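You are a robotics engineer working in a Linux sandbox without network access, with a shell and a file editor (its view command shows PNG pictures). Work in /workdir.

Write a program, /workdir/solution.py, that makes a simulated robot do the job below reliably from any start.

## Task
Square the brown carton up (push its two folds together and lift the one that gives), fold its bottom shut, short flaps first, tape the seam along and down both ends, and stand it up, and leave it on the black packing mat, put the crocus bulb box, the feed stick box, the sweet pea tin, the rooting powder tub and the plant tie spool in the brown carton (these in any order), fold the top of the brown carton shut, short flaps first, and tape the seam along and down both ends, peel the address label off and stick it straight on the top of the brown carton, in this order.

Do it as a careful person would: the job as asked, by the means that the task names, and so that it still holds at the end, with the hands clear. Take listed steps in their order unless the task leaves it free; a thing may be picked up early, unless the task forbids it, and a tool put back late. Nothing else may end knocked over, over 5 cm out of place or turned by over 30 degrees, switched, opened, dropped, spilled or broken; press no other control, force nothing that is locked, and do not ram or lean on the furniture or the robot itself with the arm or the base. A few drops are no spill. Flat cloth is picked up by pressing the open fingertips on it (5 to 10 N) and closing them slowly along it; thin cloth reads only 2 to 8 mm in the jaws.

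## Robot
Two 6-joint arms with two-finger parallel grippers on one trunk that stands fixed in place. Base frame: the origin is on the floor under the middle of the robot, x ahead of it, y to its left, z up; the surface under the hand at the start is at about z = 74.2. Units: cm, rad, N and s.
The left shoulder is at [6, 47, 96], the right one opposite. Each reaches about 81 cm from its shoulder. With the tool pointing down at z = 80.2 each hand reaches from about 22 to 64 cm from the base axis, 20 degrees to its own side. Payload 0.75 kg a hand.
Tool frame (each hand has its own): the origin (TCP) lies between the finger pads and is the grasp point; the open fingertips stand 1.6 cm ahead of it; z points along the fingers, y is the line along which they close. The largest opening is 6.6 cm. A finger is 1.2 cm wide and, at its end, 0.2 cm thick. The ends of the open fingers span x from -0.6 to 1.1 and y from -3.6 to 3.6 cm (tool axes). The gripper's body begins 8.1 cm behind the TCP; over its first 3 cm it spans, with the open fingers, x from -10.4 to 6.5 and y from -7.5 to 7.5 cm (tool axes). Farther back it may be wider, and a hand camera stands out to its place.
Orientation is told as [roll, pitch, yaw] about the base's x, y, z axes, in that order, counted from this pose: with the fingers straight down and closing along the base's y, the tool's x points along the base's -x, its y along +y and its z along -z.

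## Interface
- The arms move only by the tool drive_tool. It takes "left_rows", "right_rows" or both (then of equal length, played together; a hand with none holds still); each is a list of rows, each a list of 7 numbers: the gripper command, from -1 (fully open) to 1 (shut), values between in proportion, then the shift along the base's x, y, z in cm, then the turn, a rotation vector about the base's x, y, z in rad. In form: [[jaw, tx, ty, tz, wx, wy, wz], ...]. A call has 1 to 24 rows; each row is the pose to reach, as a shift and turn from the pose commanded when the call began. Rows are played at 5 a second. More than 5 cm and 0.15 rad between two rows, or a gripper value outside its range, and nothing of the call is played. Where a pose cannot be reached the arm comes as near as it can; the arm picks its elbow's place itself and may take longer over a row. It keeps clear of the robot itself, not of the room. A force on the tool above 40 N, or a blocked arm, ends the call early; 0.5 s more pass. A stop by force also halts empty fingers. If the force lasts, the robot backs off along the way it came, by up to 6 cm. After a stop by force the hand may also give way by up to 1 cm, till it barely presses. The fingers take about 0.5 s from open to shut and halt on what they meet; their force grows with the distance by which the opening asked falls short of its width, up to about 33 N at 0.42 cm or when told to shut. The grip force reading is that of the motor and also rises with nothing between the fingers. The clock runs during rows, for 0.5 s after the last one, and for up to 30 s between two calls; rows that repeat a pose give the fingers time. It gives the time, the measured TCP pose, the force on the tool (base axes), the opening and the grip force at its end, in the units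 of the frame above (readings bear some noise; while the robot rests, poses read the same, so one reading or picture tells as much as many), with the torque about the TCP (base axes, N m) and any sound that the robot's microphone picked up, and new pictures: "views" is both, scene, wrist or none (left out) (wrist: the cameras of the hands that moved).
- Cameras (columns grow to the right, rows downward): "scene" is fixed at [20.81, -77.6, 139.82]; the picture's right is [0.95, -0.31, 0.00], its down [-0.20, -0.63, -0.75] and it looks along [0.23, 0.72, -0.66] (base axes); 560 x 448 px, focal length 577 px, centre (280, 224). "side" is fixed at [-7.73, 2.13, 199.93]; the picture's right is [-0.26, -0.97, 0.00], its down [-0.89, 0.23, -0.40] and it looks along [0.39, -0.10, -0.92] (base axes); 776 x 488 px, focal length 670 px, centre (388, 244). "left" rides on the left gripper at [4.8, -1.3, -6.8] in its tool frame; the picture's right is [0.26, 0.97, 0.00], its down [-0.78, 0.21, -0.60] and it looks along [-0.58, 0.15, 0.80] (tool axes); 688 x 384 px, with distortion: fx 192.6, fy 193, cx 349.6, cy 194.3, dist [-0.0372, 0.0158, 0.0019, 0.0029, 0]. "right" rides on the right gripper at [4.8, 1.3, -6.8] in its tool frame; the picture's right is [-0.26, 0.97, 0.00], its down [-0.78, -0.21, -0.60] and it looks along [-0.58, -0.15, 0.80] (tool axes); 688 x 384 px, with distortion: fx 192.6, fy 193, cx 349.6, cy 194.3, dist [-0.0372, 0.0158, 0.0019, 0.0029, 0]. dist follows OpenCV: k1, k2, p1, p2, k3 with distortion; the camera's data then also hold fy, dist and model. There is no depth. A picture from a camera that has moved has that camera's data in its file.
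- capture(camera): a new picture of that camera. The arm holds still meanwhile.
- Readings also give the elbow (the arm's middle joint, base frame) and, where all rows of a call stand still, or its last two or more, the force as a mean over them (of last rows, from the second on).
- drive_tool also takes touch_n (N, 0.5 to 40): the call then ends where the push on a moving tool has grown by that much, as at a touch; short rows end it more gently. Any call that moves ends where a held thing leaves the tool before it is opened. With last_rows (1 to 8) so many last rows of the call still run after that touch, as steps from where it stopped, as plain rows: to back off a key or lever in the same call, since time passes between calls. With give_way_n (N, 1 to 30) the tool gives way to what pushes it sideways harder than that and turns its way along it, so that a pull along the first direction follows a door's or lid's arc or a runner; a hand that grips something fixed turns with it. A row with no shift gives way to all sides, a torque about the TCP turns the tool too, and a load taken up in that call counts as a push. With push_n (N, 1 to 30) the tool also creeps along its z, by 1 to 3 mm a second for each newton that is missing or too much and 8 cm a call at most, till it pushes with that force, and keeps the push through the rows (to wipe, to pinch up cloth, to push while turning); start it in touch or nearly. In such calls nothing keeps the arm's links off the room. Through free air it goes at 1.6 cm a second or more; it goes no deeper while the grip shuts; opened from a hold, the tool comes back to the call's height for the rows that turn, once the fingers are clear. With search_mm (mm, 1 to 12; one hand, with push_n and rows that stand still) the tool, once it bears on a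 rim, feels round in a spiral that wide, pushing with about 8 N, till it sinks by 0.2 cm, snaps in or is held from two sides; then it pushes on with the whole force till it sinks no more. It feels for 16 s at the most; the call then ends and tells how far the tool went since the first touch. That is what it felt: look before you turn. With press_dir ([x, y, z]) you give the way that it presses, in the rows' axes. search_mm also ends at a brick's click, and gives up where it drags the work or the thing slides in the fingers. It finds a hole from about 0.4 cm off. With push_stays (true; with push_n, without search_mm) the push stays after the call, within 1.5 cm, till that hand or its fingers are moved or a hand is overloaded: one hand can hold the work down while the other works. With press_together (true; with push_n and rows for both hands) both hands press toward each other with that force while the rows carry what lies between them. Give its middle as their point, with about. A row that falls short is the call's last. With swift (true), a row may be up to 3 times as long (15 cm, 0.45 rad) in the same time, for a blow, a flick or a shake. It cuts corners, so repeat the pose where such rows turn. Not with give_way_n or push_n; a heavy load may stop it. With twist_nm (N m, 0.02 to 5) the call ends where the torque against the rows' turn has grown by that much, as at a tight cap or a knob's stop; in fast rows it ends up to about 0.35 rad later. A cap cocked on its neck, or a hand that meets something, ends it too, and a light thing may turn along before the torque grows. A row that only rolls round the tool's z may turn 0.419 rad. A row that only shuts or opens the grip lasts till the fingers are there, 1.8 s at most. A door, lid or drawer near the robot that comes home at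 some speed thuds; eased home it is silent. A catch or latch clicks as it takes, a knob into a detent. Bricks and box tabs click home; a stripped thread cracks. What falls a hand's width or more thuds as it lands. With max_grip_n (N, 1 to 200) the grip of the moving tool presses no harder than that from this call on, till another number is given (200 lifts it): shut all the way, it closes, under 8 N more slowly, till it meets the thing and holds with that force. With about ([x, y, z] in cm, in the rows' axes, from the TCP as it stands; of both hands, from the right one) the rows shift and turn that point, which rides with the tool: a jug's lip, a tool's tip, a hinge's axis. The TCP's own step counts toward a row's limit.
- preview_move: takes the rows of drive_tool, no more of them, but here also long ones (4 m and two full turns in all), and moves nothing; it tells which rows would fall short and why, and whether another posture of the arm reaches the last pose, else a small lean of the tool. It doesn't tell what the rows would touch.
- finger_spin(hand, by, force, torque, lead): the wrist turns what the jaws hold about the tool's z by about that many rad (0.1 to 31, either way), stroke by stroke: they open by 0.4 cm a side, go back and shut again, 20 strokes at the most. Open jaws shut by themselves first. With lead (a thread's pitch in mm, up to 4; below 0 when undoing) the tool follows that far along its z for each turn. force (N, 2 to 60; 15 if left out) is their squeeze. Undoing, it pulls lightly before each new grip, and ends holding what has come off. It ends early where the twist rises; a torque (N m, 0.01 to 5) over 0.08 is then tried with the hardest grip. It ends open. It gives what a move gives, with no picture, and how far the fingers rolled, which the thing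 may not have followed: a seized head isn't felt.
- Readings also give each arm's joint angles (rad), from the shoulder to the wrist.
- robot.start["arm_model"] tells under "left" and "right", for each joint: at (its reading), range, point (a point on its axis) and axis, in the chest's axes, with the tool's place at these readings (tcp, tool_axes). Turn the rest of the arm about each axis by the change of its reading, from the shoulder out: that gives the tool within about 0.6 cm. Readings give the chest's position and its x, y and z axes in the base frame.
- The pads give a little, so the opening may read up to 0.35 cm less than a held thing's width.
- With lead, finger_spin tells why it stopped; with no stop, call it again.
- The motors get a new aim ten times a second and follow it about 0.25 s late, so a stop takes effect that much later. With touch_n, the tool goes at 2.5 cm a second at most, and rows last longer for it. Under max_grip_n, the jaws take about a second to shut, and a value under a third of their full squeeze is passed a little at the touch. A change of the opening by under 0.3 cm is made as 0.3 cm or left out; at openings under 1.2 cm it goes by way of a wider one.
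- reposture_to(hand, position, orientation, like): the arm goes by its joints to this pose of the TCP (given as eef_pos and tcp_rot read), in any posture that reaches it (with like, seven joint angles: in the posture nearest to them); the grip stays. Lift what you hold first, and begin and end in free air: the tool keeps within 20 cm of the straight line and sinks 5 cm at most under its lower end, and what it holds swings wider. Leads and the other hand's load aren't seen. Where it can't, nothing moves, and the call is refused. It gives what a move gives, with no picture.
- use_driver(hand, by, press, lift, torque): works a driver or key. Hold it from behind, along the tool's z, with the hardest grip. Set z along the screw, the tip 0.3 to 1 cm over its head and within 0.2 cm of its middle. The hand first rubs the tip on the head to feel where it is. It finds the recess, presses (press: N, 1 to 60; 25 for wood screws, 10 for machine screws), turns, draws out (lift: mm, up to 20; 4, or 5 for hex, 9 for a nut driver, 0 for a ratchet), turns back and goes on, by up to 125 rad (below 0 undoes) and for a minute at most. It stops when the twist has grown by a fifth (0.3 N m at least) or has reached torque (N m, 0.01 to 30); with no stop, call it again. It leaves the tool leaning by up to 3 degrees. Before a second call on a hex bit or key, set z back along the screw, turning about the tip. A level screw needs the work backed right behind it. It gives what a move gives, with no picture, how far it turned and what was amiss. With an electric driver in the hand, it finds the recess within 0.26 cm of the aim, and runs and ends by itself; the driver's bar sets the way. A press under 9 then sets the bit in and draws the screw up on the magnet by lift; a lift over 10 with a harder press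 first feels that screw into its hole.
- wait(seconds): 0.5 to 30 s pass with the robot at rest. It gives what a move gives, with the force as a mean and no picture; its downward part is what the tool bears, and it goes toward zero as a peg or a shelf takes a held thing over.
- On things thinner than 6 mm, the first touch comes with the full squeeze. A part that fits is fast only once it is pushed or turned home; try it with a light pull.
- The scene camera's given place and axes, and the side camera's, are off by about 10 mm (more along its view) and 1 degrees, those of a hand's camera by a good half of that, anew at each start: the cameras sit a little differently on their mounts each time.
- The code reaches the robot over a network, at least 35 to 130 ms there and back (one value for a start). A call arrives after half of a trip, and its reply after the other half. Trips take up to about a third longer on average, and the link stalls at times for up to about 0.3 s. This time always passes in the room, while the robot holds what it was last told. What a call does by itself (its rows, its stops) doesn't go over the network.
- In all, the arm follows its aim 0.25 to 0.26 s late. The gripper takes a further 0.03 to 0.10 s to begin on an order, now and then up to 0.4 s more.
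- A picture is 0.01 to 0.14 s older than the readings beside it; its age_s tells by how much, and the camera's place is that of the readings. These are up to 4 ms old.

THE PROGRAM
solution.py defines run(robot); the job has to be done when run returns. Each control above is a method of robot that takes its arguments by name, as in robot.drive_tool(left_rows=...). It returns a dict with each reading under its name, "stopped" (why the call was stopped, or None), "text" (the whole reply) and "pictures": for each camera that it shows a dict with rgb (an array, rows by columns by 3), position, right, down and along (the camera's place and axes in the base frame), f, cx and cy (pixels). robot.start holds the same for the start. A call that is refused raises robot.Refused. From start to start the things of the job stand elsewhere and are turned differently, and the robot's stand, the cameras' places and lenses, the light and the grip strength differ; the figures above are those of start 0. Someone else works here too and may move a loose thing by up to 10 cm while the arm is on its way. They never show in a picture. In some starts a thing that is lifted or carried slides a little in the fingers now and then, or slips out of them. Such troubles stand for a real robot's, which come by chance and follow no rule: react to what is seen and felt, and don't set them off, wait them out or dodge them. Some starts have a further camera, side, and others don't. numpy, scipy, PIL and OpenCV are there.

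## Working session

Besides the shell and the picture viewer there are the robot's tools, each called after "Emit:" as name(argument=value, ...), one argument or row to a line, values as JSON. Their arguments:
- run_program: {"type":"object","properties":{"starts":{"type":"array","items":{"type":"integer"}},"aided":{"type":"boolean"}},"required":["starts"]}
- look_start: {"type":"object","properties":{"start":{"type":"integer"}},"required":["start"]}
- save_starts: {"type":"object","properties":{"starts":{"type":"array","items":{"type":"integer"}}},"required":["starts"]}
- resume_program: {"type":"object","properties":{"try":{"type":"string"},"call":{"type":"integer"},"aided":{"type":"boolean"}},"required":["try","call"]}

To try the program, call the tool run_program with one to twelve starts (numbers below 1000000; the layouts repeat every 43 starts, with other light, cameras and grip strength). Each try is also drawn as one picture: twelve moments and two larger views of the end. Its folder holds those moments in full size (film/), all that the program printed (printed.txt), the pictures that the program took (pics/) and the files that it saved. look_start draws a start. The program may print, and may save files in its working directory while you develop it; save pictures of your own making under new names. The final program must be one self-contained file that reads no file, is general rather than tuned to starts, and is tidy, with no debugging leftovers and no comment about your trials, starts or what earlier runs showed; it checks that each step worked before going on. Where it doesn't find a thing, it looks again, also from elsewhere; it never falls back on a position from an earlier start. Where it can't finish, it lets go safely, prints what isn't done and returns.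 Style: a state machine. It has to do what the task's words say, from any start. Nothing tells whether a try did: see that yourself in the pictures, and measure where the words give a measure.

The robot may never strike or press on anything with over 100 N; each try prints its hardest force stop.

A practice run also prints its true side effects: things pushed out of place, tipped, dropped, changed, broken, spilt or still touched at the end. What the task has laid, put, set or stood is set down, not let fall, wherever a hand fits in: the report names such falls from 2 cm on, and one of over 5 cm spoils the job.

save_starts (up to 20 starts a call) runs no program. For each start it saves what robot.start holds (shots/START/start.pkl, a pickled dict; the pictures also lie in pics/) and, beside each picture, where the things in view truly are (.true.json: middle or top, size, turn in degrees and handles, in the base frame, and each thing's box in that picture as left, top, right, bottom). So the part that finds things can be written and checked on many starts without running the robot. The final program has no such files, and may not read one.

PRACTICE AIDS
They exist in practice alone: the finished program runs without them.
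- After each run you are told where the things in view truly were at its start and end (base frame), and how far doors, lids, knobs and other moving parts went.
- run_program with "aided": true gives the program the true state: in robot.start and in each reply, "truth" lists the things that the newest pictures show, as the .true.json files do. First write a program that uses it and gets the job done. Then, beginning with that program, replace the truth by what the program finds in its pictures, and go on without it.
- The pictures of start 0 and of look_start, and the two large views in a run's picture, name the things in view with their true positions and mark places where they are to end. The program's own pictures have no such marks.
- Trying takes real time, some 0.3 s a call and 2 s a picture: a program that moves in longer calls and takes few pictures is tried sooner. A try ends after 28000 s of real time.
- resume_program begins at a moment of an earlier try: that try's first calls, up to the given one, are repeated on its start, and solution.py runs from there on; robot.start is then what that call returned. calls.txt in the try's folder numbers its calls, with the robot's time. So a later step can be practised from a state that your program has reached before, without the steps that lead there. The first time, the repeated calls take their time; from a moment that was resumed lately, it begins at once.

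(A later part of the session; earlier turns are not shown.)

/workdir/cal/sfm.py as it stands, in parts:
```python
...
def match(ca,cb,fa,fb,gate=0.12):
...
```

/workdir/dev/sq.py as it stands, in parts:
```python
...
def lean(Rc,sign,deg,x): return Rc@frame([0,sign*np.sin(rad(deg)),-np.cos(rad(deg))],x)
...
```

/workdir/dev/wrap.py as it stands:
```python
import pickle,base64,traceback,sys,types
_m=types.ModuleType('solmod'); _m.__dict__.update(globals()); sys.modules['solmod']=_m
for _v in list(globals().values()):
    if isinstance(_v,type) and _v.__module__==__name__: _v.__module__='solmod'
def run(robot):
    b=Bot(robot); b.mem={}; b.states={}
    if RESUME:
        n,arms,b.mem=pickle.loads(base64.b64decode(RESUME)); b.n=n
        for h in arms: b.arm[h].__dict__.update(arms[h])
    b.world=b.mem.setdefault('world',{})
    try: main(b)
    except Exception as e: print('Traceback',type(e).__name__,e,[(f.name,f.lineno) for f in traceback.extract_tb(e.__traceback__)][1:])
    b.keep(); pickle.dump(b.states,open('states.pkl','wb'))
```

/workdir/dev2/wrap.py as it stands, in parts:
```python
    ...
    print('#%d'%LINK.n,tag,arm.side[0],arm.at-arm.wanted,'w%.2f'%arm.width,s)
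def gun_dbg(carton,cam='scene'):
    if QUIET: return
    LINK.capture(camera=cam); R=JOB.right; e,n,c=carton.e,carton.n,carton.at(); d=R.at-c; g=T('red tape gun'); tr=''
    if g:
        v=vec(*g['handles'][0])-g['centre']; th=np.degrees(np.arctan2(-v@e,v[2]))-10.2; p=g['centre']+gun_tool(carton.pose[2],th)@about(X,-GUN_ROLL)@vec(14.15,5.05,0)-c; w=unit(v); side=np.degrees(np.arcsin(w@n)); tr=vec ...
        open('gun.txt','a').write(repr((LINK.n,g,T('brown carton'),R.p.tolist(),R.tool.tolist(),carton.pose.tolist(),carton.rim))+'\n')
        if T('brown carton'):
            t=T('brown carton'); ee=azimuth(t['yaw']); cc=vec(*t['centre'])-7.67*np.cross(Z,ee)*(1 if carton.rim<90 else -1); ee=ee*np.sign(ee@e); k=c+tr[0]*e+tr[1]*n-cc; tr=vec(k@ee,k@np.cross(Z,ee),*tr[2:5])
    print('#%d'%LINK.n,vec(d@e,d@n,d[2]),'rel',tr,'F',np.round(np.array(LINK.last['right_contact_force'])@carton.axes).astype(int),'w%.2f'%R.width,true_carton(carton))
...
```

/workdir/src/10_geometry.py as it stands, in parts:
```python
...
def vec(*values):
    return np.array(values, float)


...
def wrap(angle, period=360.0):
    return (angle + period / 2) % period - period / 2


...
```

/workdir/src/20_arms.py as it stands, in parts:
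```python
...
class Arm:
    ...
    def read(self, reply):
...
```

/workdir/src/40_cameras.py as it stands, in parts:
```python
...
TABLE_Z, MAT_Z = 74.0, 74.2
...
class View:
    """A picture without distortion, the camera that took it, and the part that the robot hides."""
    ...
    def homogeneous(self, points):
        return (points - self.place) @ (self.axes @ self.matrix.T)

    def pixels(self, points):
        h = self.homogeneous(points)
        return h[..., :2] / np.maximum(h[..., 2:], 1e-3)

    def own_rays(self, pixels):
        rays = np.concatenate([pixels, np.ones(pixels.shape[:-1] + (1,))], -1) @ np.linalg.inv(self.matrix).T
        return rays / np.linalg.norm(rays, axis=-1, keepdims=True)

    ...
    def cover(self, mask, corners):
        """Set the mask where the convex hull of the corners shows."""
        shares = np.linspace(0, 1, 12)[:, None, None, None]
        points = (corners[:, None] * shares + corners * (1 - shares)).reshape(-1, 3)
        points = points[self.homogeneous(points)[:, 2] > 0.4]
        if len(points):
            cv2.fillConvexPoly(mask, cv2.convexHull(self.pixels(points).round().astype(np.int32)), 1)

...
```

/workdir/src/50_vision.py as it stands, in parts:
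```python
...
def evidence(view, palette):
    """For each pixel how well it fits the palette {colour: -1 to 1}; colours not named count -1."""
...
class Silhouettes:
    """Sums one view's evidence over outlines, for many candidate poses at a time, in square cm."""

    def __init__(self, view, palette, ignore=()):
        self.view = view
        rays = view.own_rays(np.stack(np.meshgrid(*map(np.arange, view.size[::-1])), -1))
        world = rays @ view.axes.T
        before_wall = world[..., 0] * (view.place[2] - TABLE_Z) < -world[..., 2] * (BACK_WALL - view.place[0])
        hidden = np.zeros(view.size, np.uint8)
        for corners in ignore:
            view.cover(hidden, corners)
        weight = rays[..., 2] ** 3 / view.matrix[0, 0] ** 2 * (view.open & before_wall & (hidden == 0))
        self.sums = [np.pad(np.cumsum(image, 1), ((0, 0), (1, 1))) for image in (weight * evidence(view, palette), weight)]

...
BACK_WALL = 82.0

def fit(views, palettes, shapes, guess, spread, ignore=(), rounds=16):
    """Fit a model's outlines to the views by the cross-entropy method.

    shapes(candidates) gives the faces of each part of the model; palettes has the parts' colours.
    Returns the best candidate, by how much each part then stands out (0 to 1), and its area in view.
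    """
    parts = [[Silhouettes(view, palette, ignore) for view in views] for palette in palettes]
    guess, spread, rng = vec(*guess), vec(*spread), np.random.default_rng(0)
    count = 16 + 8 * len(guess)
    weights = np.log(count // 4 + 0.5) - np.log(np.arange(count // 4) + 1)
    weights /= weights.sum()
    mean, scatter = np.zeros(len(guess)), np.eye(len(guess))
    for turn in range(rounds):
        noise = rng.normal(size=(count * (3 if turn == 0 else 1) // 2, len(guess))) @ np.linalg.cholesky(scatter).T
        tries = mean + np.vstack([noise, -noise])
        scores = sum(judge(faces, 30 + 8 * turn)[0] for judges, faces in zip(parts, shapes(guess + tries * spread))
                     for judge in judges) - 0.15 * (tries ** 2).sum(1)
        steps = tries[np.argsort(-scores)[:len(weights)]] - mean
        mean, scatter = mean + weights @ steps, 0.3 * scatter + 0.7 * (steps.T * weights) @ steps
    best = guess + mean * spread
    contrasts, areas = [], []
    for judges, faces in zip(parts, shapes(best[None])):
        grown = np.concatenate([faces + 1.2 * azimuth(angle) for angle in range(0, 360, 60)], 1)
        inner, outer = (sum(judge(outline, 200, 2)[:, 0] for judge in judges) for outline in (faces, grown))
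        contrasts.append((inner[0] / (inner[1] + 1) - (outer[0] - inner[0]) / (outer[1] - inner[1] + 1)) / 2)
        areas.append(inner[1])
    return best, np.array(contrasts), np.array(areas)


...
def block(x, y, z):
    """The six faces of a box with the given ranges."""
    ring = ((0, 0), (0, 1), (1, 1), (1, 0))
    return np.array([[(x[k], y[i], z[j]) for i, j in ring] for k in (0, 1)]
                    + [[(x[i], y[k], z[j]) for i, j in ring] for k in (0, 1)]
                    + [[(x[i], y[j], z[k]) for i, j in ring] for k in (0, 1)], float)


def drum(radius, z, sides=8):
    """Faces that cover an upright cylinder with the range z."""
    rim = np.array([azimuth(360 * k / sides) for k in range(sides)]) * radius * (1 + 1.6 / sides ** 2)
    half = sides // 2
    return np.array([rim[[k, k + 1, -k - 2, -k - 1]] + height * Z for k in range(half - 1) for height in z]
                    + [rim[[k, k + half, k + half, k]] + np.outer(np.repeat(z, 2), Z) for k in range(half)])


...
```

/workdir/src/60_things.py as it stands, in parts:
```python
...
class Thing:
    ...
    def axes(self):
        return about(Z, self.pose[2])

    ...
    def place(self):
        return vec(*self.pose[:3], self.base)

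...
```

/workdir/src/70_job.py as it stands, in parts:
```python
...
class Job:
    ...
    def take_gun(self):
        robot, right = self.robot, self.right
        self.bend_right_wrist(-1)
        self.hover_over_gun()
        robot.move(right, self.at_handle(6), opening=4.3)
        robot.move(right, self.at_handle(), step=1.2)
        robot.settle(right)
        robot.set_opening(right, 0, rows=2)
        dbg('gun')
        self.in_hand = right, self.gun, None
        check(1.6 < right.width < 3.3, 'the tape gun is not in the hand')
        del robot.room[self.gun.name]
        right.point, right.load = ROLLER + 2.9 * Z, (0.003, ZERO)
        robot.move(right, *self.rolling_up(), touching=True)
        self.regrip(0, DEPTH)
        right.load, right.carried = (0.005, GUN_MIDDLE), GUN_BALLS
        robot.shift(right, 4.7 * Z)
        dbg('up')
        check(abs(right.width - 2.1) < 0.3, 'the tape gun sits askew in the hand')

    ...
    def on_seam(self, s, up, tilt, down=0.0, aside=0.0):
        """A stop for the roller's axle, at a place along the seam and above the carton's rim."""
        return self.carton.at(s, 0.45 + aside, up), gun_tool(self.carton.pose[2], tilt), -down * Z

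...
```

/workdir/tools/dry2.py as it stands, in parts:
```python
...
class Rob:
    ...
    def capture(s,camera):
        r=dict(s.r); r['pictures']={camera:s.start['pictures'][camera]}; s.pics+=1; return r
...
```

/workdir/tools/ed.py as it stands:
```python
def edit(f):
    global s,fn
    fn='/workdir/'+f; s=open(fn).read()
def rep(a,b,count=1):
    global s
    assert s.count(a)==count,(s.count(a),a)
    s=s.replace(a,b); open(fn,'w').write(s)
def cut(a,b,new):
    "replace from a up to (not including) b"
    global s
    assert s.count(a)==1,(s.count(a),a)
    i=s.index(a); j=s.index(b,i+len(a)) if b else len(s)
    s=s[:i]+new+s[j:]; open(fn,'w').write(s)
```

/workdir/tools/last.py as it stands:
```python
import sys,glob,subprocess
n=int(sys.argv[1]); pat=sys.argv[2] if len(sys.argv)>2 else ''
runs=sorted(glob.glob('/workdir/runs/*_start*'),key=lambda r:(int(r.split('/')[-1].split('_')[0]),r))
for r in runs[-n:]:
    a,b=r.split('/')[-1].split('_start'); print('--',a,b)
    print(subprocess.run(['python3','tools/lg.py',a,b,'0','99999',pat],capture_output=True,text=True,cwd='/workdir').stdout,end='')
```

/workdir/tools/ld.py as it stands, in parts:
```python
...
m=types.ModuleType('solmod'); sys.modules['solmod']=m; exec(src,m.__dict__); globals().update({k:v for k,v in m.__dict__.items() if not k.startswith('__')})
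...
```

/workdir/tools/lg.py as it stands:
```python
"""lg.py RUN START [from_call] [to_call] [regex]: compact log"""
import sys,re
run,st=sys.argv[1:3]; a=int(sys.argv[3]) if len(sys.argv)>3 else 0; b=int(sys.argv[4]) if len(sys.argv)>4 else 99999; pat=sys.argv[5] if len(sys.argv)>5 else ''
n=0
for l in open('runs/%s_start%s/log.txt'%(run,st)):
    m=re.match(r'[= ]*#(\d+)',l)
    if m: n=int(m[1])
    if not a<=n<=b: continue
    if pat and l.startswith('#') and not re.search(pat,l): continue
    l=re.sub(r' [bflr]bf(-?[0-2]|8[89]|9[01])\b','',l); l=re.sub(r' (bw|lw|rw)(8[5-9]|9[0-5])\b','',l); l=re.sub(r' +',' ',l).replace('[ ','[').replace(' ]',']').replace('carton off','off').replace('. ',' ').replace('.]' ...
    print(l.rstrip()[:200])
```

```bash
cd /workdir && python3 tools/last.py 1 'rel \[|inhand|tilt' | cut -c1-100
```

```text
-- 182 57
== #161 t264 r0 x_seal
 #164 MOVED brown carton by [-0.6 -0.7 0 0 0] in seal>fold_long_flaps
#188 inhand h[-4.7 0.2 -0.3] c[4.6 -1.5 -0.2] lean -1.0 w2.17 roll 10.5
#189 tilt -50 67 l[-0.1 0.2 0.5] F[0 2 19] w6.6 r[-0.2 0.1 -0.7] F[2 -1 -9] w2.2 _[44.7 -5.8 86.8] y
#192 inhand h[-4.1 0.4 -0.3] c[5.2 -1.4 -0.3] lean -1.8 w2.17
#203 [12.3 0.3 -3.4] rel [12.2 0.2 -3.9 -49.7 0.7] F [-4 -4 -3] w2.17 off [-0.6 0 2.1]
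#205 [12.2 0.3 -3.4] rel [12.2 0.2 -3.8 -49.7 0.7] F [-1 -2 -4] w2.17 off [-0.6 0 2.1]
#207 [12.2 0.3 -3.3] rel [12.2 0.2 -3.8 -49.7 0.7] F [-2 -3 -3] w2.17 off [-0.6 0 2.1]
#209 [12.2 0.3 -3.3] rel [12.2 0.2 -3.8 -49.7 0.7] F [1 -2 -4] w2.17 off [-0.6 0 2.1]
 #210 heard rip
#211 [12.1 0.3 -3.1] rel [12.3 0.1 -3.9 -49.4 1.2] F [0 -3 -4] w2.20 off [-0.6 0 2.1]
#213 [11.7 0.3 0.1] rel [12.2 0.1 -1.3 -47.9 1.2] F [4 -1 -10] w2.23 off [-0.6 0 2.1]
 #214 heard rip
#215 [11.3 0.2 0.3] rel [12.2 -0.3 -1.9 -45.9 2.9] F [4 0 -10] w2.29 off [-0.6 0 2.1]
#217 [12.2 0.2 -0.1] rel [13.3 -0.2 -2.3 -44.1 1.6] F [0 0 -9] w2.29 off [-0.6 0 2.1]
#220 [9.3 0.3 2.3] rel [9.6 2.4 1.5 -8.8 -6.4] F [0 0 0] w2.17 off [-0.6 0 2.1]
#222 [9.6 0.5 1.9] rel [9.2 2.4 1.4 -10.5 -6.4] F [1 1 8] w2.20 off [-0.6 0 2.1]
#224 [9.1 0.4 1.9] rel [8.5 2.5 1.5 -12.3 -6.5] F [0 -2 -2] w2.20 off [-0.6 0 2.1]
#226 [9.9 -1 1.6] rel [8.7 2.3 1.4 -13.5 -9.4] F [3 5 5] w2.26 off [-0.7 0 1.1]
#228 [9.5 -1.1 1.7] rel [8.6 2.3 1.4 -13.5 -9.4] F [1 3 -3] w2.26 off [-0.7 0 1.1]
#230 [9.7 1.8 1.5] rel [8.7 3.2 1.4 -12.7 -4.3] F [-1 -5 3] w2.23 off [-0.7 0 1.1]
#232 [9.2 1.8 1.8] rel [8.6 3.7 1.5 -12.7 -5.1] F [-2 -4 -5] w2.23 off [-0.7 0 1.1]
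FAILED the tape does not catch
 #238 heard snap
end #241 t362 real 75
```

```bash
cd /workdir && cat tools/ld.py; cat runs/180_start57/pics/205_right.json; sed -n 1,100p src/10_geometry.py
```

```text
import sys,glob,pickle,zlib,base64,types
src=''.join(open(f).read() for f in sorted(glob.glob('/workdir/src/*.py')))
m=types.ModuleType('solmod'); sys.modules['solmod']=m; exec(src,m.__dict__); globals().update({k:v for k,v in m.__dict__.items() if not k.startswith('__')})
np.set_printoptions(suppress=True,linewidth=200,precision=1)
def jobs(run,state):
    for r in sorted(glob.glob('/workdir/runs/%s*'%run)):
        S=pickle.load(open(r+'/states.pkl','rb'))
        for n,v in S.items():
            if v[0]==state: yield r.split('/')[-1],n,pickle.loads(zlib.decompress(base64.b64decode(v[2])))[2]
{"position": [52.89, -53.61, 89.02], "right": [-0.6494, 0.7521, -0.1127], "down": [-0.545, -0.3569, 0.7586], "along": [0.5304, 0.554, 0.6417], "f": 192.6, "cx": 349.6, "cy": 194.3, "fy": 193.0, "dist": [-0.0372, 0.0158, 0.0019, 0.0029, 0], "model": "radial", "age_s": 0.043}"""Set up a flat carton, tape its bottom, pack it, tape its top and label it, with two arms.

Units are cm, N and s. Angles are in degrees, except those of the joints and rotation vectors.
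The file goes from geometry over arm control and vision to the state machine of the job.
"""
from collections import namedtuple
from contextlib import suppress
from itertools import product

import cv2
import numpy as np
from scipy.spatial.transform import Rotation

# ---------------------------------------------------------------------------- geometry

X, Y, Z = np.eye(3)
ZERO = np.zeros(3)
DOWN = np.diag([-1.0, 1.0, -1.0])       # the tool's axes with the fingers straight down


class Failed(Exception):
    """A step did not work."""


class Unreachable(Failed):
    """An arm has no way to a pose."""


def check(condition, trouble):
    if not condition:
        raise Failed(trouble)


def vec(*values):
    return np.array(values, float)


def norm(v):
    return float(np.linalg.norm(v))


def unit(v):
    return np.asarray(v, float) / norm(v)


def cos(angle):
    return np.cos(np.radians(angle))


def sin(angle):
    return np.sin(np.radians(angle))


def wrap(angle, period=360.0):
    return (angle + period / 2) % period - period / 2


def azimuth(angle):
    """The level direction at that angle from the x axis."""
    return vec(cos(angle), sin(angle), 0)


def heading(v):
    return float(np.degrees(np.arctan2(v[1], v[0])))


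def at_height(point, z):
    return vec(point[0], point[1], z)


def rotation(rotvec):
    return cv2.Rodrigues(np.asarray(rotvec, float))[0]


def rotvec_of(matrix):
    return Rotation.from_matrix(matrix).as_rotvec()


def about(axis, angle):
    return rotation(unit(axis) * np.radians(angle))


def frame(z, x):
    """Axes whose z is given and whose x is as near to the given one as it can be."""
    z = unit(z)
    x = unit(x - z * (x @ z))
    return np.column_stack([x, np.cross(z, x), z])


def leaning(side, angle, camera):
    """Tool axes with the fingers down, the hand leaning to `side` and its camera toward `camera`."""
    return frame(-Z * cos(angle) - side * sin(angle), camera)


def between(a, b, share):
    """The pose that lies by that share on the way from pose a to pose b."""
    return a[0] + (b[0] - a[0]) * share, rotation(rotvec_of(b[1] @ a[1].T) * share) @ a[1]


# ---------------------------------------------------------------------------- kinematics
```

```bash
cd /workdir && cat > tmp/e.py <<'E'
exec(open('tools/ed.py').read()); edit('src/50_vision.py')
rep('''    def __init__(self, view, palette, ignore=()):
        self.view = view
        rays = view.own_rays(np.stack(np.meshgrid(*map(np.arange, view.size[::-1])), -1))
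        world = rays @ view.axes.T
        before_wall = world[..., 0] * (view.place[2] - TABLE_Z) < -world[..., 2] * (BACK_WALL - view.place[0])
        hidden = np.zeros(view.size, np.uint8)
        for corners in ignore:
            view.cover(hidden, corners)
        weight = rays[..., 2] ** 3 / view.matrix[0, 0] ** 2 * (view.open & before_wall & (hidden == 0))
''','''    def __init__(self, view, palette, on_bench):
        self.view = view
        rays = view.own_rays(np.stack(np.meshgrid(*map(np.arange, view.size[::-1])), -1))
        world = rays @ view.axes.T
        before_wall = world[..., 0] * (view.place[2] - TABLE_Z) < -world[..., 2] * (BACK_WALL - view.place[0])
        weight = rays[..., 2] ** 3 / view.matrix[0, 0] ** 2 * (view.open & before_wall if on_bench else view.inside)
''')
rep("guess, spread, ignore=(), rounds=16","guess, spread, on_bench=True, rounds=16")
rep("Silhouettes(view, palette, ignore)","Silhouettes(view, palette, on_bench)")
E
grep -n "ignore" src/*.py | grep -v 50_vision; python3 tmp/e.py
cat > tmp/ih.py <<'E'
exec(open('tools/ld.py').read())
import json,re,time
def captures(d,cam):
    C=[l.split() for l in open(d+'/calls.txt') if re.match(r'\d',l)]
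    caps=[int(c[0]) for c in C if c[3]=='capture']
    fs=sorted((int(f.split('/')[-1].split('_')[0]),f) for f in glob.glob(d+'/pics/*.png')); fs=[f for k,f in fs if k>0]
    return {k:f for k,f in zip(caps[::-1],fs[::-1]) if cam in f.split('/')[-1]}
HANDLE=block((-10.6,2.3),(-1.15,0.85),(-2.35,0.6))
HUB=drum(3.6,(-3.4,-3.4),12)[0:10:2]+vec(8.3,-3.0,0)
def shapes(P):
    R=Rotation.from_rotvec(np.radians(np.c_[P[:,5],-P[:,3],P[:,4]])).as_matrix()
    return [np.einsum('kij,fcj->kfci',R,F+0.8*Z)-0.8*Z+P[:,None,None,:3] for F in (HANDLE,HUB)]
ims=[]
for r in sys.argv[1:]:
    d=glob.glob('runs/%s_start*'%r)[0]
    S=pickle.load(open(d+'/states.pkl','rb')); job=pickle.loads(zlib.decompress(base64.b64decode(S[min(S)][2])))[2]
    log={int(m[1]):m[2] for l in open(d+'/log.txt') if (m:=re.match(r'#(\d+) (.*lean.*?w[\d.]+)',l))}
    for k,f in sorted(captures(d,'right').items()):
        if k not in log: continue
        p=json.load(open(f[:-3]+'json')); p['rgb']=cv2.imread(f)[:,:,::-1]
        v=View('right',p,[]); v.place,v.axes=job.eyes.mounts['right']; v.gains=job.eyes.gains['right']; v.open=v.inside
        t=time.time()
        b,c,a=fit([v],[dict(red=1)]*2,shapes,np.zeros(6),vec(.3,.15,.3,3,2,1),on_bench=False)
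        print(k,np.round(b,2),np.round(c,2),a,'|',log[k],'%.1f'%(time.time()-t))
        im=v.rgb[:,:,::-1].copy(); ev=evidence(v,dict(red=1)); im[...,1]=np.where(ev>0,im[...,1]//2,im[...,1])
        for F in shapes(b[None]):
            for P in F[0]:
                if v.homogeneous(P)[:,2].min()>0.2: cv2.polylines(im,[(v.pixels(P)*16).astype(np.int32)],True,(255,255,0),1,cv2.LINE_AA,4)
        ims.append(im[:,:480])
ims=ims[::max(1,len(ims)//9)][:9]
while len(ims)%3: ims.append(ims[0]*0)
cv2.imwrite('tmp/a.png',np.vstack([np.hstack(ims[i:i+3]) for i in range(0,len(ims),3)]))
E
python3 tmp/ih.py 177 178 180 181 182
```

```text
172 [ 0.2 -0.1  0.4  1.6 -0.8 -0.2] [0.1 0.7] [31.1  1.7] | up h[-4.5  0.3 -0.2] c[ 4.7 -1.5  0.2] lean 1.0 w2.17 0.3
175 [ 0.  -0.2  0.3  0.4 -0.3 -0.1] [0.1 0.6] [31.   2.3] | balanced h[-4.6  0.2 -0.3] c[ 4.7 -1.5  0. ] lean 0.3 w2.17 0.3
179 [-0.2 -0.3  0.2 -0.4  0.9  0.1] [0.2 0.6] [31.1  2.6] | loose h[-4.8 -0.3 -0.2] c[ 4.6 -1.9  0.2] lean 0.7 w2.98 0.3
182 [-0.2 -0.1  0.5 -0.  -1.3  0.1] [0.2 0.7] [30.6  3.7] | shut 0.0 h[-4.8  0.4  0.1] c[ 4.5 -1.5  0. ] lean -1.6 w2.23 0.3
186 [-0.3 -0.3  0.1 -1.8  1.2  0.2] [0.4 0.5] [31.3  2.8] | loose h[-4.9 -0.2 -0.3] c[ 4.6 -1.9 -0.4] lean -2.4 w3.01 0.3
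189 [ 0.2 -0.1  0.3  0.4 -0.8 -0.1] [0.1 0.5] [31.3  1.6] | shut 1.0 h[-4.7  0.4 -0.5] c[ 4.6 -1.5 -0.7] lean -2.8 w2.01 0.3
193 [ 0.5 -0.2  0.2  3.7  1.2 -0.5] [0.  0.2] [31.3  0.6] | loose h[-4.7 -0.3 -0.9] c[ 4.6 -2.1 -1.2] lean -3.2 w3.01 0.3
196 [ 0.5 -0.2  0.3  3.2  0.5 -0.4] [0.  0.2] [31.3  0.6] | shut 1.0 h[-4.8  0.1 -1. ] c[ 4.6 -1.8 -1.2] lean -3.1 w2.39 0.3
200 [ 0.4 -0.3  0.2  4.   1.9 -0.5] [0.  0.2] [31.3  0.5] | loose h[-4.8 -0.3 -1. ] c[ 4.5 -2.1 -1.4] lean -4.3 w3.01 0.3
203 [ 0.5 -0.1  0.3  3.   0.  -0.4] [0.  0.2] [31.2  0.6] | shut 0.7 h[-4.7  0.4 -0.9] c[ 4.6 -1.6 -1.4] lean -4.5 w1.89 0.3
174 [ 0.2 -0.1  0.3  3.4 -0.6 -0.1] [0.1 0.6] [31.1  1.6] | up h[-4.5  0.3 -0.6] c[ 4.8 -1.5  0. ] lean 2.3 w2.08 0.3
176 [ 0.2 -0.2  0.3  1.5 -0.4 -0.1] [0.1 0.6] [31.2  1.5] | balanced h[-4.6  0.2 -0.4] c[ 4.7 -1.6 -0.1] lean 0.6 w2.08 0.3
179 [-0.2 -0.2  0.6  0.5 -0.1 -0.1] [0.4 0.6] [30.4  3.6] | loose h[-4.8  0.1 -0. ] c[ 4.5 -1.6  0.1] lean -0.3 w2.70 0.3
181 [-0.2 -0.2  0.6  1.7 -0.5 -0.1] [0.4 0.6] [30.4  3.8] | shut -5.5 h[-4.7  0.4 -0.1] c[ 4.6 -1.6  0.1] lean -0.4 w2.17 0.3
183 [-0.1 -0.2  0.5  0.3  0.  -0.1] [0.3 0.6] [30.7  2.8] | loose h[-4.7  0.  -0.1] c[ 4.6 -1.7  0.1] lean -0.4 w2.67 0.3
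185 [-0.  -0.1  0.4  1.5 -1.   0. ] [0.2 0.7] [30.9  2.7] | shut 0.0 h[-4.6  0.3 -0.1] c[ 4.7 -1.5  0.1] lean 0.0 w2.17 0.3
187 [-0.1 -0.   0.7  1.5 -2.  -0.1] [0.4 0.7] [30.3  3.9] | loose h[-4.7  0.6 -0.1] c[ 4.6 -1.4  0.1] lean 0.0 w2.67 0.3
189 [ 0.1 -0.1  0.4  1.2 -1.3 -0. ] [0.1 0.7] [31.   2.4] | shut 0.0 h[-4.7  0.3 -0. ] c[ 4.7 -1.5  0.1] lean -0.4 w2.17 0.3
191 [-0.  -0.1  0.8 -0.4 -2.   0. ] [0.3 0.7] [30.3  3.7] | loose h[-4.8  0.6 -0. ] c[ 4.6 -1.4  0. ] lean -0.9 w2.67 0.3
193 [-0.  -0.1  0.6 -0.3 -0.9 -0.1] [0.2 0.7] [30.7  2.9] | shut 0.0 h[-4.7  0.3 -0. ] c[ 4.6 -1.5  0. ] lean -0.9 w2.17 0.3
195 [ 0.  -0.1  0.6 -0.1 -0.8 -0.1] [0.2 0.7] [30.7  2.8] | lifted h[-4.7  0.3 -0.2] c[ 4.7 -1.5  0. ] lean -0.3 w2.17 0.3
197 [ 0.1 -0.1  0.5  3.4 -1.1 -0.3] [0.  0.7] [30.7  2.3] | tilt 60 h[-4.8  0.1 -0.3] c[ 4.5 -1.6 -0.2] lean -0.8 w2.17 0.3
199 [-0.1  0.2  0.6  1.8  0.6 -0.1] [0.5 0.5] [30.9  3.2] | tilt -30 h[-4.4  0.3  0.1] c[ 5.  -1.5  0.2] lean -0.8 w2.17 0.3
```

View /workdir/tmp/a.png

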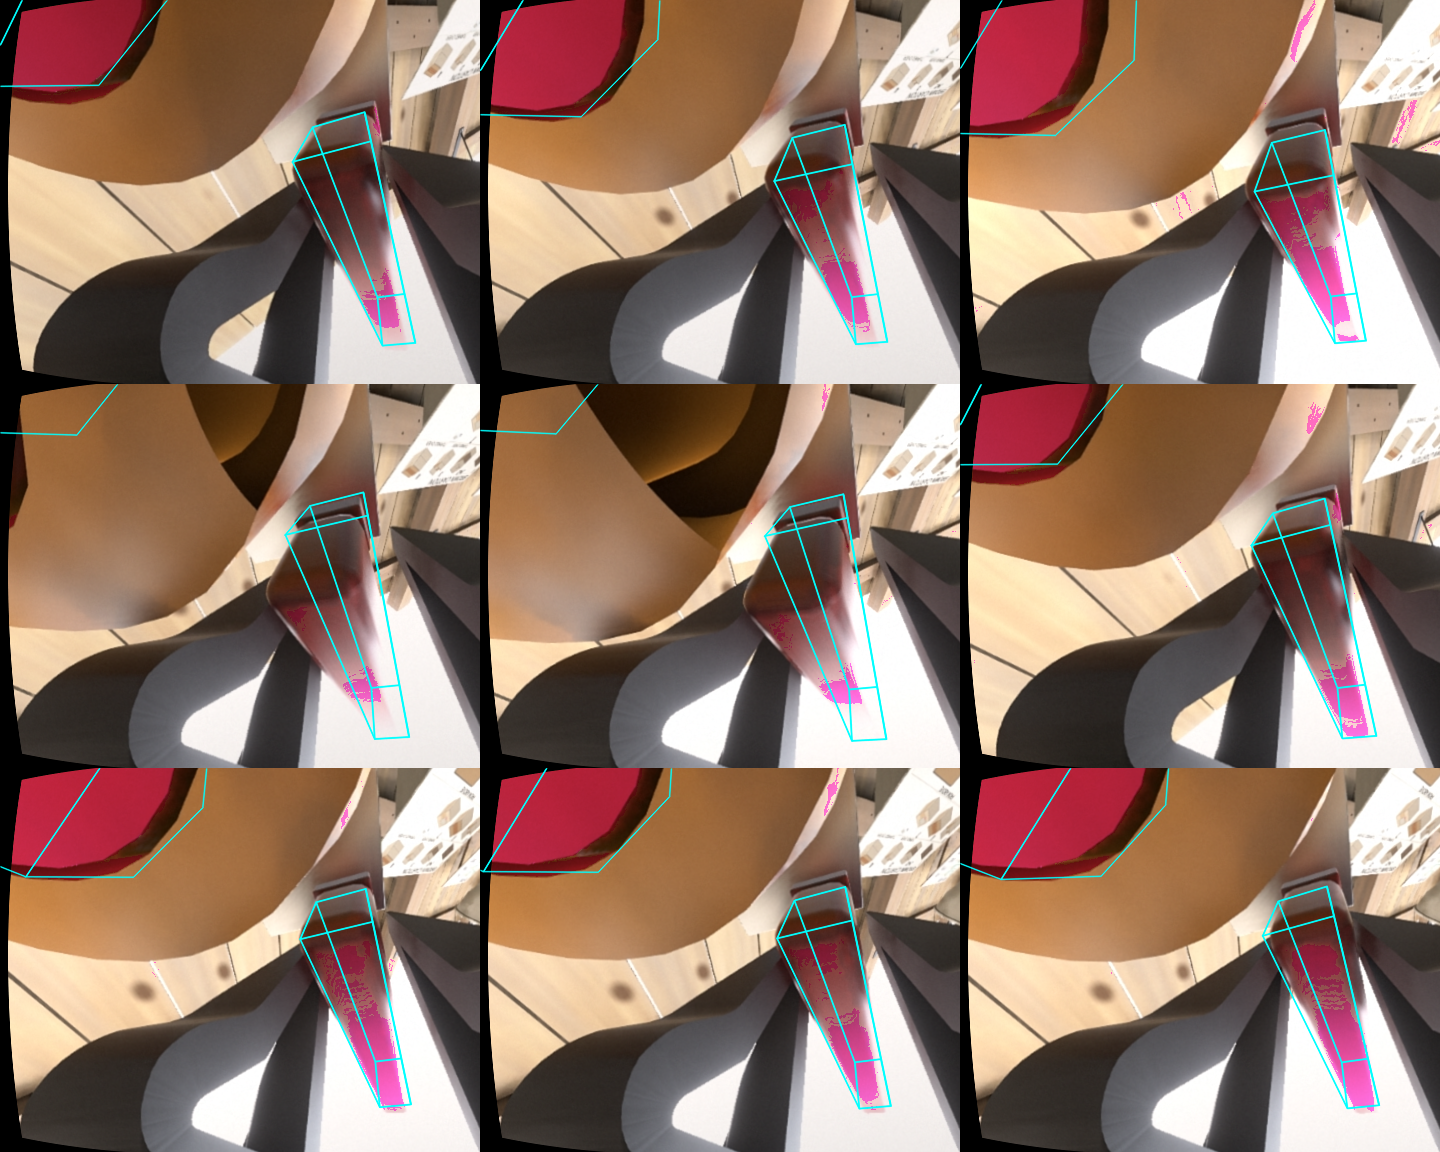

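```bash
cd /workdir && sed -i 's/self.carton.at(s, 0.45 + aside, up)/self.carton.at(s, 0.45 + aside + DEPTH \/ 10, up)/; s/self.regrip(0, DEPTH)/self.regrip(0, DEPTH \/ 10)/; s/abs(right.width - 2.1) < 0.3/abs(right.width - 2.15) < 0.35/' src/70_job.py && sed -i "s/def gun_dbg(carton,cam='scene'):/def gun_dbg(carton,cam='right'):/; s/    if QUIET: return\n    LINK.capture(camera=cam)/XX/" dev2/wrap.py && python3 - <<'E'
s=open('dev2/wrap.py').read()
s=s.replace("    LINK.capture(camera=cam); R=JOB.right; e,n,c","    LINK.capture(camera='scene'); LINK.capture(camera=cam); R=JOB.right; e,n,c")
open('dev2/wrap.py','w').write(s)
E
./mk -r 172 'seal:*' FIRST=x_seal SIDE=1 DEPTH=13 tmp/look.py >/dev/null
```

```text
(no output)
```

Emit:
resume_program(
  try="172_start57",
  call=161,
  aided=true,
)

```text
start 57: the program ran to its end; ended at 399 s after 105 calls; force stops 0; side effects: sw gun is still touched; picture: runs/183_start57/film.png
truly, at the start (base frame, cm): brown carton middle [43.5, -9.5, 74.4], turned -90.0 degrees; black packing mat top [43.5, -17.0, 74.2], turned 90.0 degrees; crocus bulb box middle [32.5, 18.8, 76.0], turned -115.0 degrees; brown carton inside top [39.0, -9.5, 82.0], turned -90.0 degrees; feed stick box middle [45.0, 12.5, 75.2], turned -87.0 degrees; sweet pea tin middle [53.0, 8.1, 75.2], turned -117.0 degrees; rooting powder tub middle [64.0, -10.7, 76.0], turned -69.0 degrees; plant tie spool middle [61.9, 14.8, 76.0], turned -19.0 degrees; address label middle [66.5, -27.0, 81.5], turned -90.0 degrees; brown carton left bottom flap middle [35.0, -6.0, 75.0], turned to 0.0 degrees (shut 90.0, open 0.0); brown carton left wall middle [43.5, -6.0, 75.0], turned to 2.0 degrees (shut 90.0, open 0.0); brown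 carton front bottom flap middle [34.6, -9.5, 74.4], turned to 0.0 degrees (shut 90.0, open 0.0); brown carton back bottom flap middle [34.6, -24.5, 75.3], turned to 0.0 degrees (shut 90.0, open 0.0); brown carton back wall middle [43.5, -24.5, 75.3], turned to 178.0 degrees (shut 90.0, open 0.0); brown carton right bottom flap middle [35.0, -28.0, 74.6], turned to -0.0 degrees (shut 90.0, open 0.0); brown carton left top flap middle [52.0, -6.0, 75.0], turned to 0.0 degrees (shut 90.0, open 0.0)
truly, at the end (base frame, cm): brown carton middle [44.7, -5.7, 86.8], turned 138.0 degrees; crocus bulb box middle [33.7, 29.2, 76.0], turned -32.0 degrees; brown carton inside top [39.5, -11.4, 91.3], turned 138.0 degrees; feed stick box middle [45.0, 12.5, 75.2], turned -87.0 degrees; sweet pea tin middle [53.0, 8.1, 75.2], turned -117.0 degrees; rooting powder tub middle [55.1, 19.7, 76.0], turned -6.0 degrees; plant tie spool middle [61.9, 14.8, 76.0], turned -19.0 degrees; address label middle [66.5, -27.0, 81.5], turned -90.0 degrees; red tape gun middle [61.3, -31.2, 112.1], turned 146.0 degrees; brown carton right wall middle [31.0, -3.6, 86.8], turned to 87.6 degrees (shut 90.0, open 0.0); brown carton right bottom flap middle [33.8, -6.3, 91.3], turned to 93.8 degrees (shut 90.0, open 0.0); brown carton right top flap middle [31.1, -3.6, 78.4], turned to -0.0 degrees (shut 90.0, open 0.0); brown carton front bottom flap middle [42.1, -8.5, 91.9], turned to 90.4 degrees (shut 90.0, open 0.0); brown carton back bottom flap middle [36.5, -13.8, 91.9], turned to 90.2 degrees (shut 90.0, open 0.0); brown carton back wall middle [33.9, -16.6, 86.8], turned to 92.4 degrees (shut 90.0, open 0.0); brown carton left bottom flap middle [44.8, -16.0, 91.4], turned to 91.6 degrees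 (shut 90.0, open 0.0)
truly, parts that move: brown carton left bottom flap turns from 90 (shut) to 0 (open) degrees: 0 at the start, 0 to 91.7 on the way, 91.6 at the end; brown carton left wall turns from 90 (shut) to 0 (open) degrees: 2 at the start, 2 to 87.6 on the way, 87.6 at the end; brown carton front bottom flap turns from 90 (shut) to 0 (open) degrees: 0 at the start, 0 to 90.4 on the way, 90.4 at the end; brown carton back bottom flap turns from 90 (shut) to 0 (open) degrees: 0 at the start, -1.4 to 90.5 on the way, 90.2 at the end; brown carton back wall turns from 90 (shut) to 0 (open) degrees: 178 at the start, 92.4 to 178 on the way, 92.4 at the end; brown carton right bottom flap turns from 90 (shut) to 0 (open) degrees: -0 at the start, -0 to 94.5 on the way, 93.8 at the end; brown carton left top flap turns from 90 (shut) to 0 (open) degrees: 0 at the start, 0 to 0 on the way, 0 at the end; brown carton right wall turns from 90 (shut) to 0 (open) degrees: 87.4 at the start, 87.4 to 87.6 on the way, 87.6 at the end
14:24:57 end #266 t399 real 107
```

```bash
cd /workdir && python3 tools/last.py 1 'rel \[|inhand|tilt' | cut -c1-100
```

```text
-- 183 57
== #161 t264 r0 x_seal
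 #165 MOVED brown carton by [-0.8 -0.6 0 1 0] in seal>fold_long_flaps
#189 inhand h[-4.6 0.2 -0.8] c[4.7 -1.5 -0.8] lean -1.4 w1.92 roll 10.5
#190 tilt -50 67 l[-0.1 0.1 0.5] F[0 1 20] w6.6 r[-0.3 0.3 -0.7] F[0 -1 -9] w1.9 _[44.6 -5.9 86.8] y
#193 inhand h[-4.1 0.3 -0.8] c[5.3 -1.5 -1] lean -2.4 w1.92
#205 [12.2 1.7 -3.4] rel [12.3 0.9 -4 -49.7 0.7] F [-1 -3 -4] w1.92 off [-0.7 0 2.1]
#208 [12.2 1.7 -3.2] rel [12.3 0.9 -4 -49.3 0.7] F [-2 -5 -4] w1.95 off [-0.7 0 2.1]
#211 [12.2 1.7 -3.2] rel [12.3 0.9 -4 -49.3 0.7] F [-1 -5 -3] w1.95 off [-0.7 0 2.1]
#214 [12.2 1.7 -3.2] rel [12.3 0.9 -4 -49.3 0.7] F [1 -2 -4] w1.95 off [-0.7 0 2.1]
 #215 heard rip
#217 [12.1 1.7 -3] rel [12.4 0.9 -4.1 -48.6 0.8] F [2 -2 -6] w1.95 off [-0.7 0 2.1]
 #218 heard rip
#220 [11.8 1.5 0.4] rel [12.3 0.6 -1.2 -48.3 1.6] F [5 -1 -10] w1.98 off [-0.7 0 2.1]
#223 [12.2 1.6 0] rel [12.7 0.9 -1.5 -46.9 0.8] F [1 -1 -9] w1.98 off [-0.7 0 2.1]
#227 [9.3 1.7 2.4] rel [9.9 1.4 1.7 -8.9 -1.3] F [2 1 0] w1.92 off [-0.7 0 2.1]
 #228 heard rip
#230 [9.5 1.8 1.9] rel [9.7 1.3 1.4 -9.3 -0.8] F [1 2 8] w1.92 off [-0.6 -0.1 2.1]
 #231 heard rrip
#233 [3.5 1.6 1.8] rel [3.4 0.8 1.4 -5.5 0.5] F [2 5 5] w1.95 off [-0.7 0 2.1]
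 #236 heard rrrip
#238 [-8.9 1.8 1.8] rel [-8 1.1 1.5 25.8 0.1] F [4 -6 4] w1.92 off [-0.7 0.3 2.1]
 #241 heard rip
#243 [-14.9 1.6 -0.6] rel [-14.1 1 -0.7 67 -0.4] F [6 -5 -2] w1.92 off [-0.7 0.4 2.1]
 #251 heard rip
#253 [-12.5 1.5 -3.3] rel [-12.9 -0.1 -4.4 65.2 1.7] F [-6 1 0] w2.01 off [-0.2 0.4 2.1]
#256 [-12.5 1.4 -3.8] rel [-13 -0.3 -5.1 63.9 2.1] F [2 -2 -1] w2.01 off [-0.2 0.4 2.1]
 #257 heard snap
#260 [-21.9 1.7 4.1] rel [-22.5 2 3.4 21.2 -1.3] F [-1 1 -9] w1.98 off [-0.2 0.4 2.1]
end #266 t399 real 107
```

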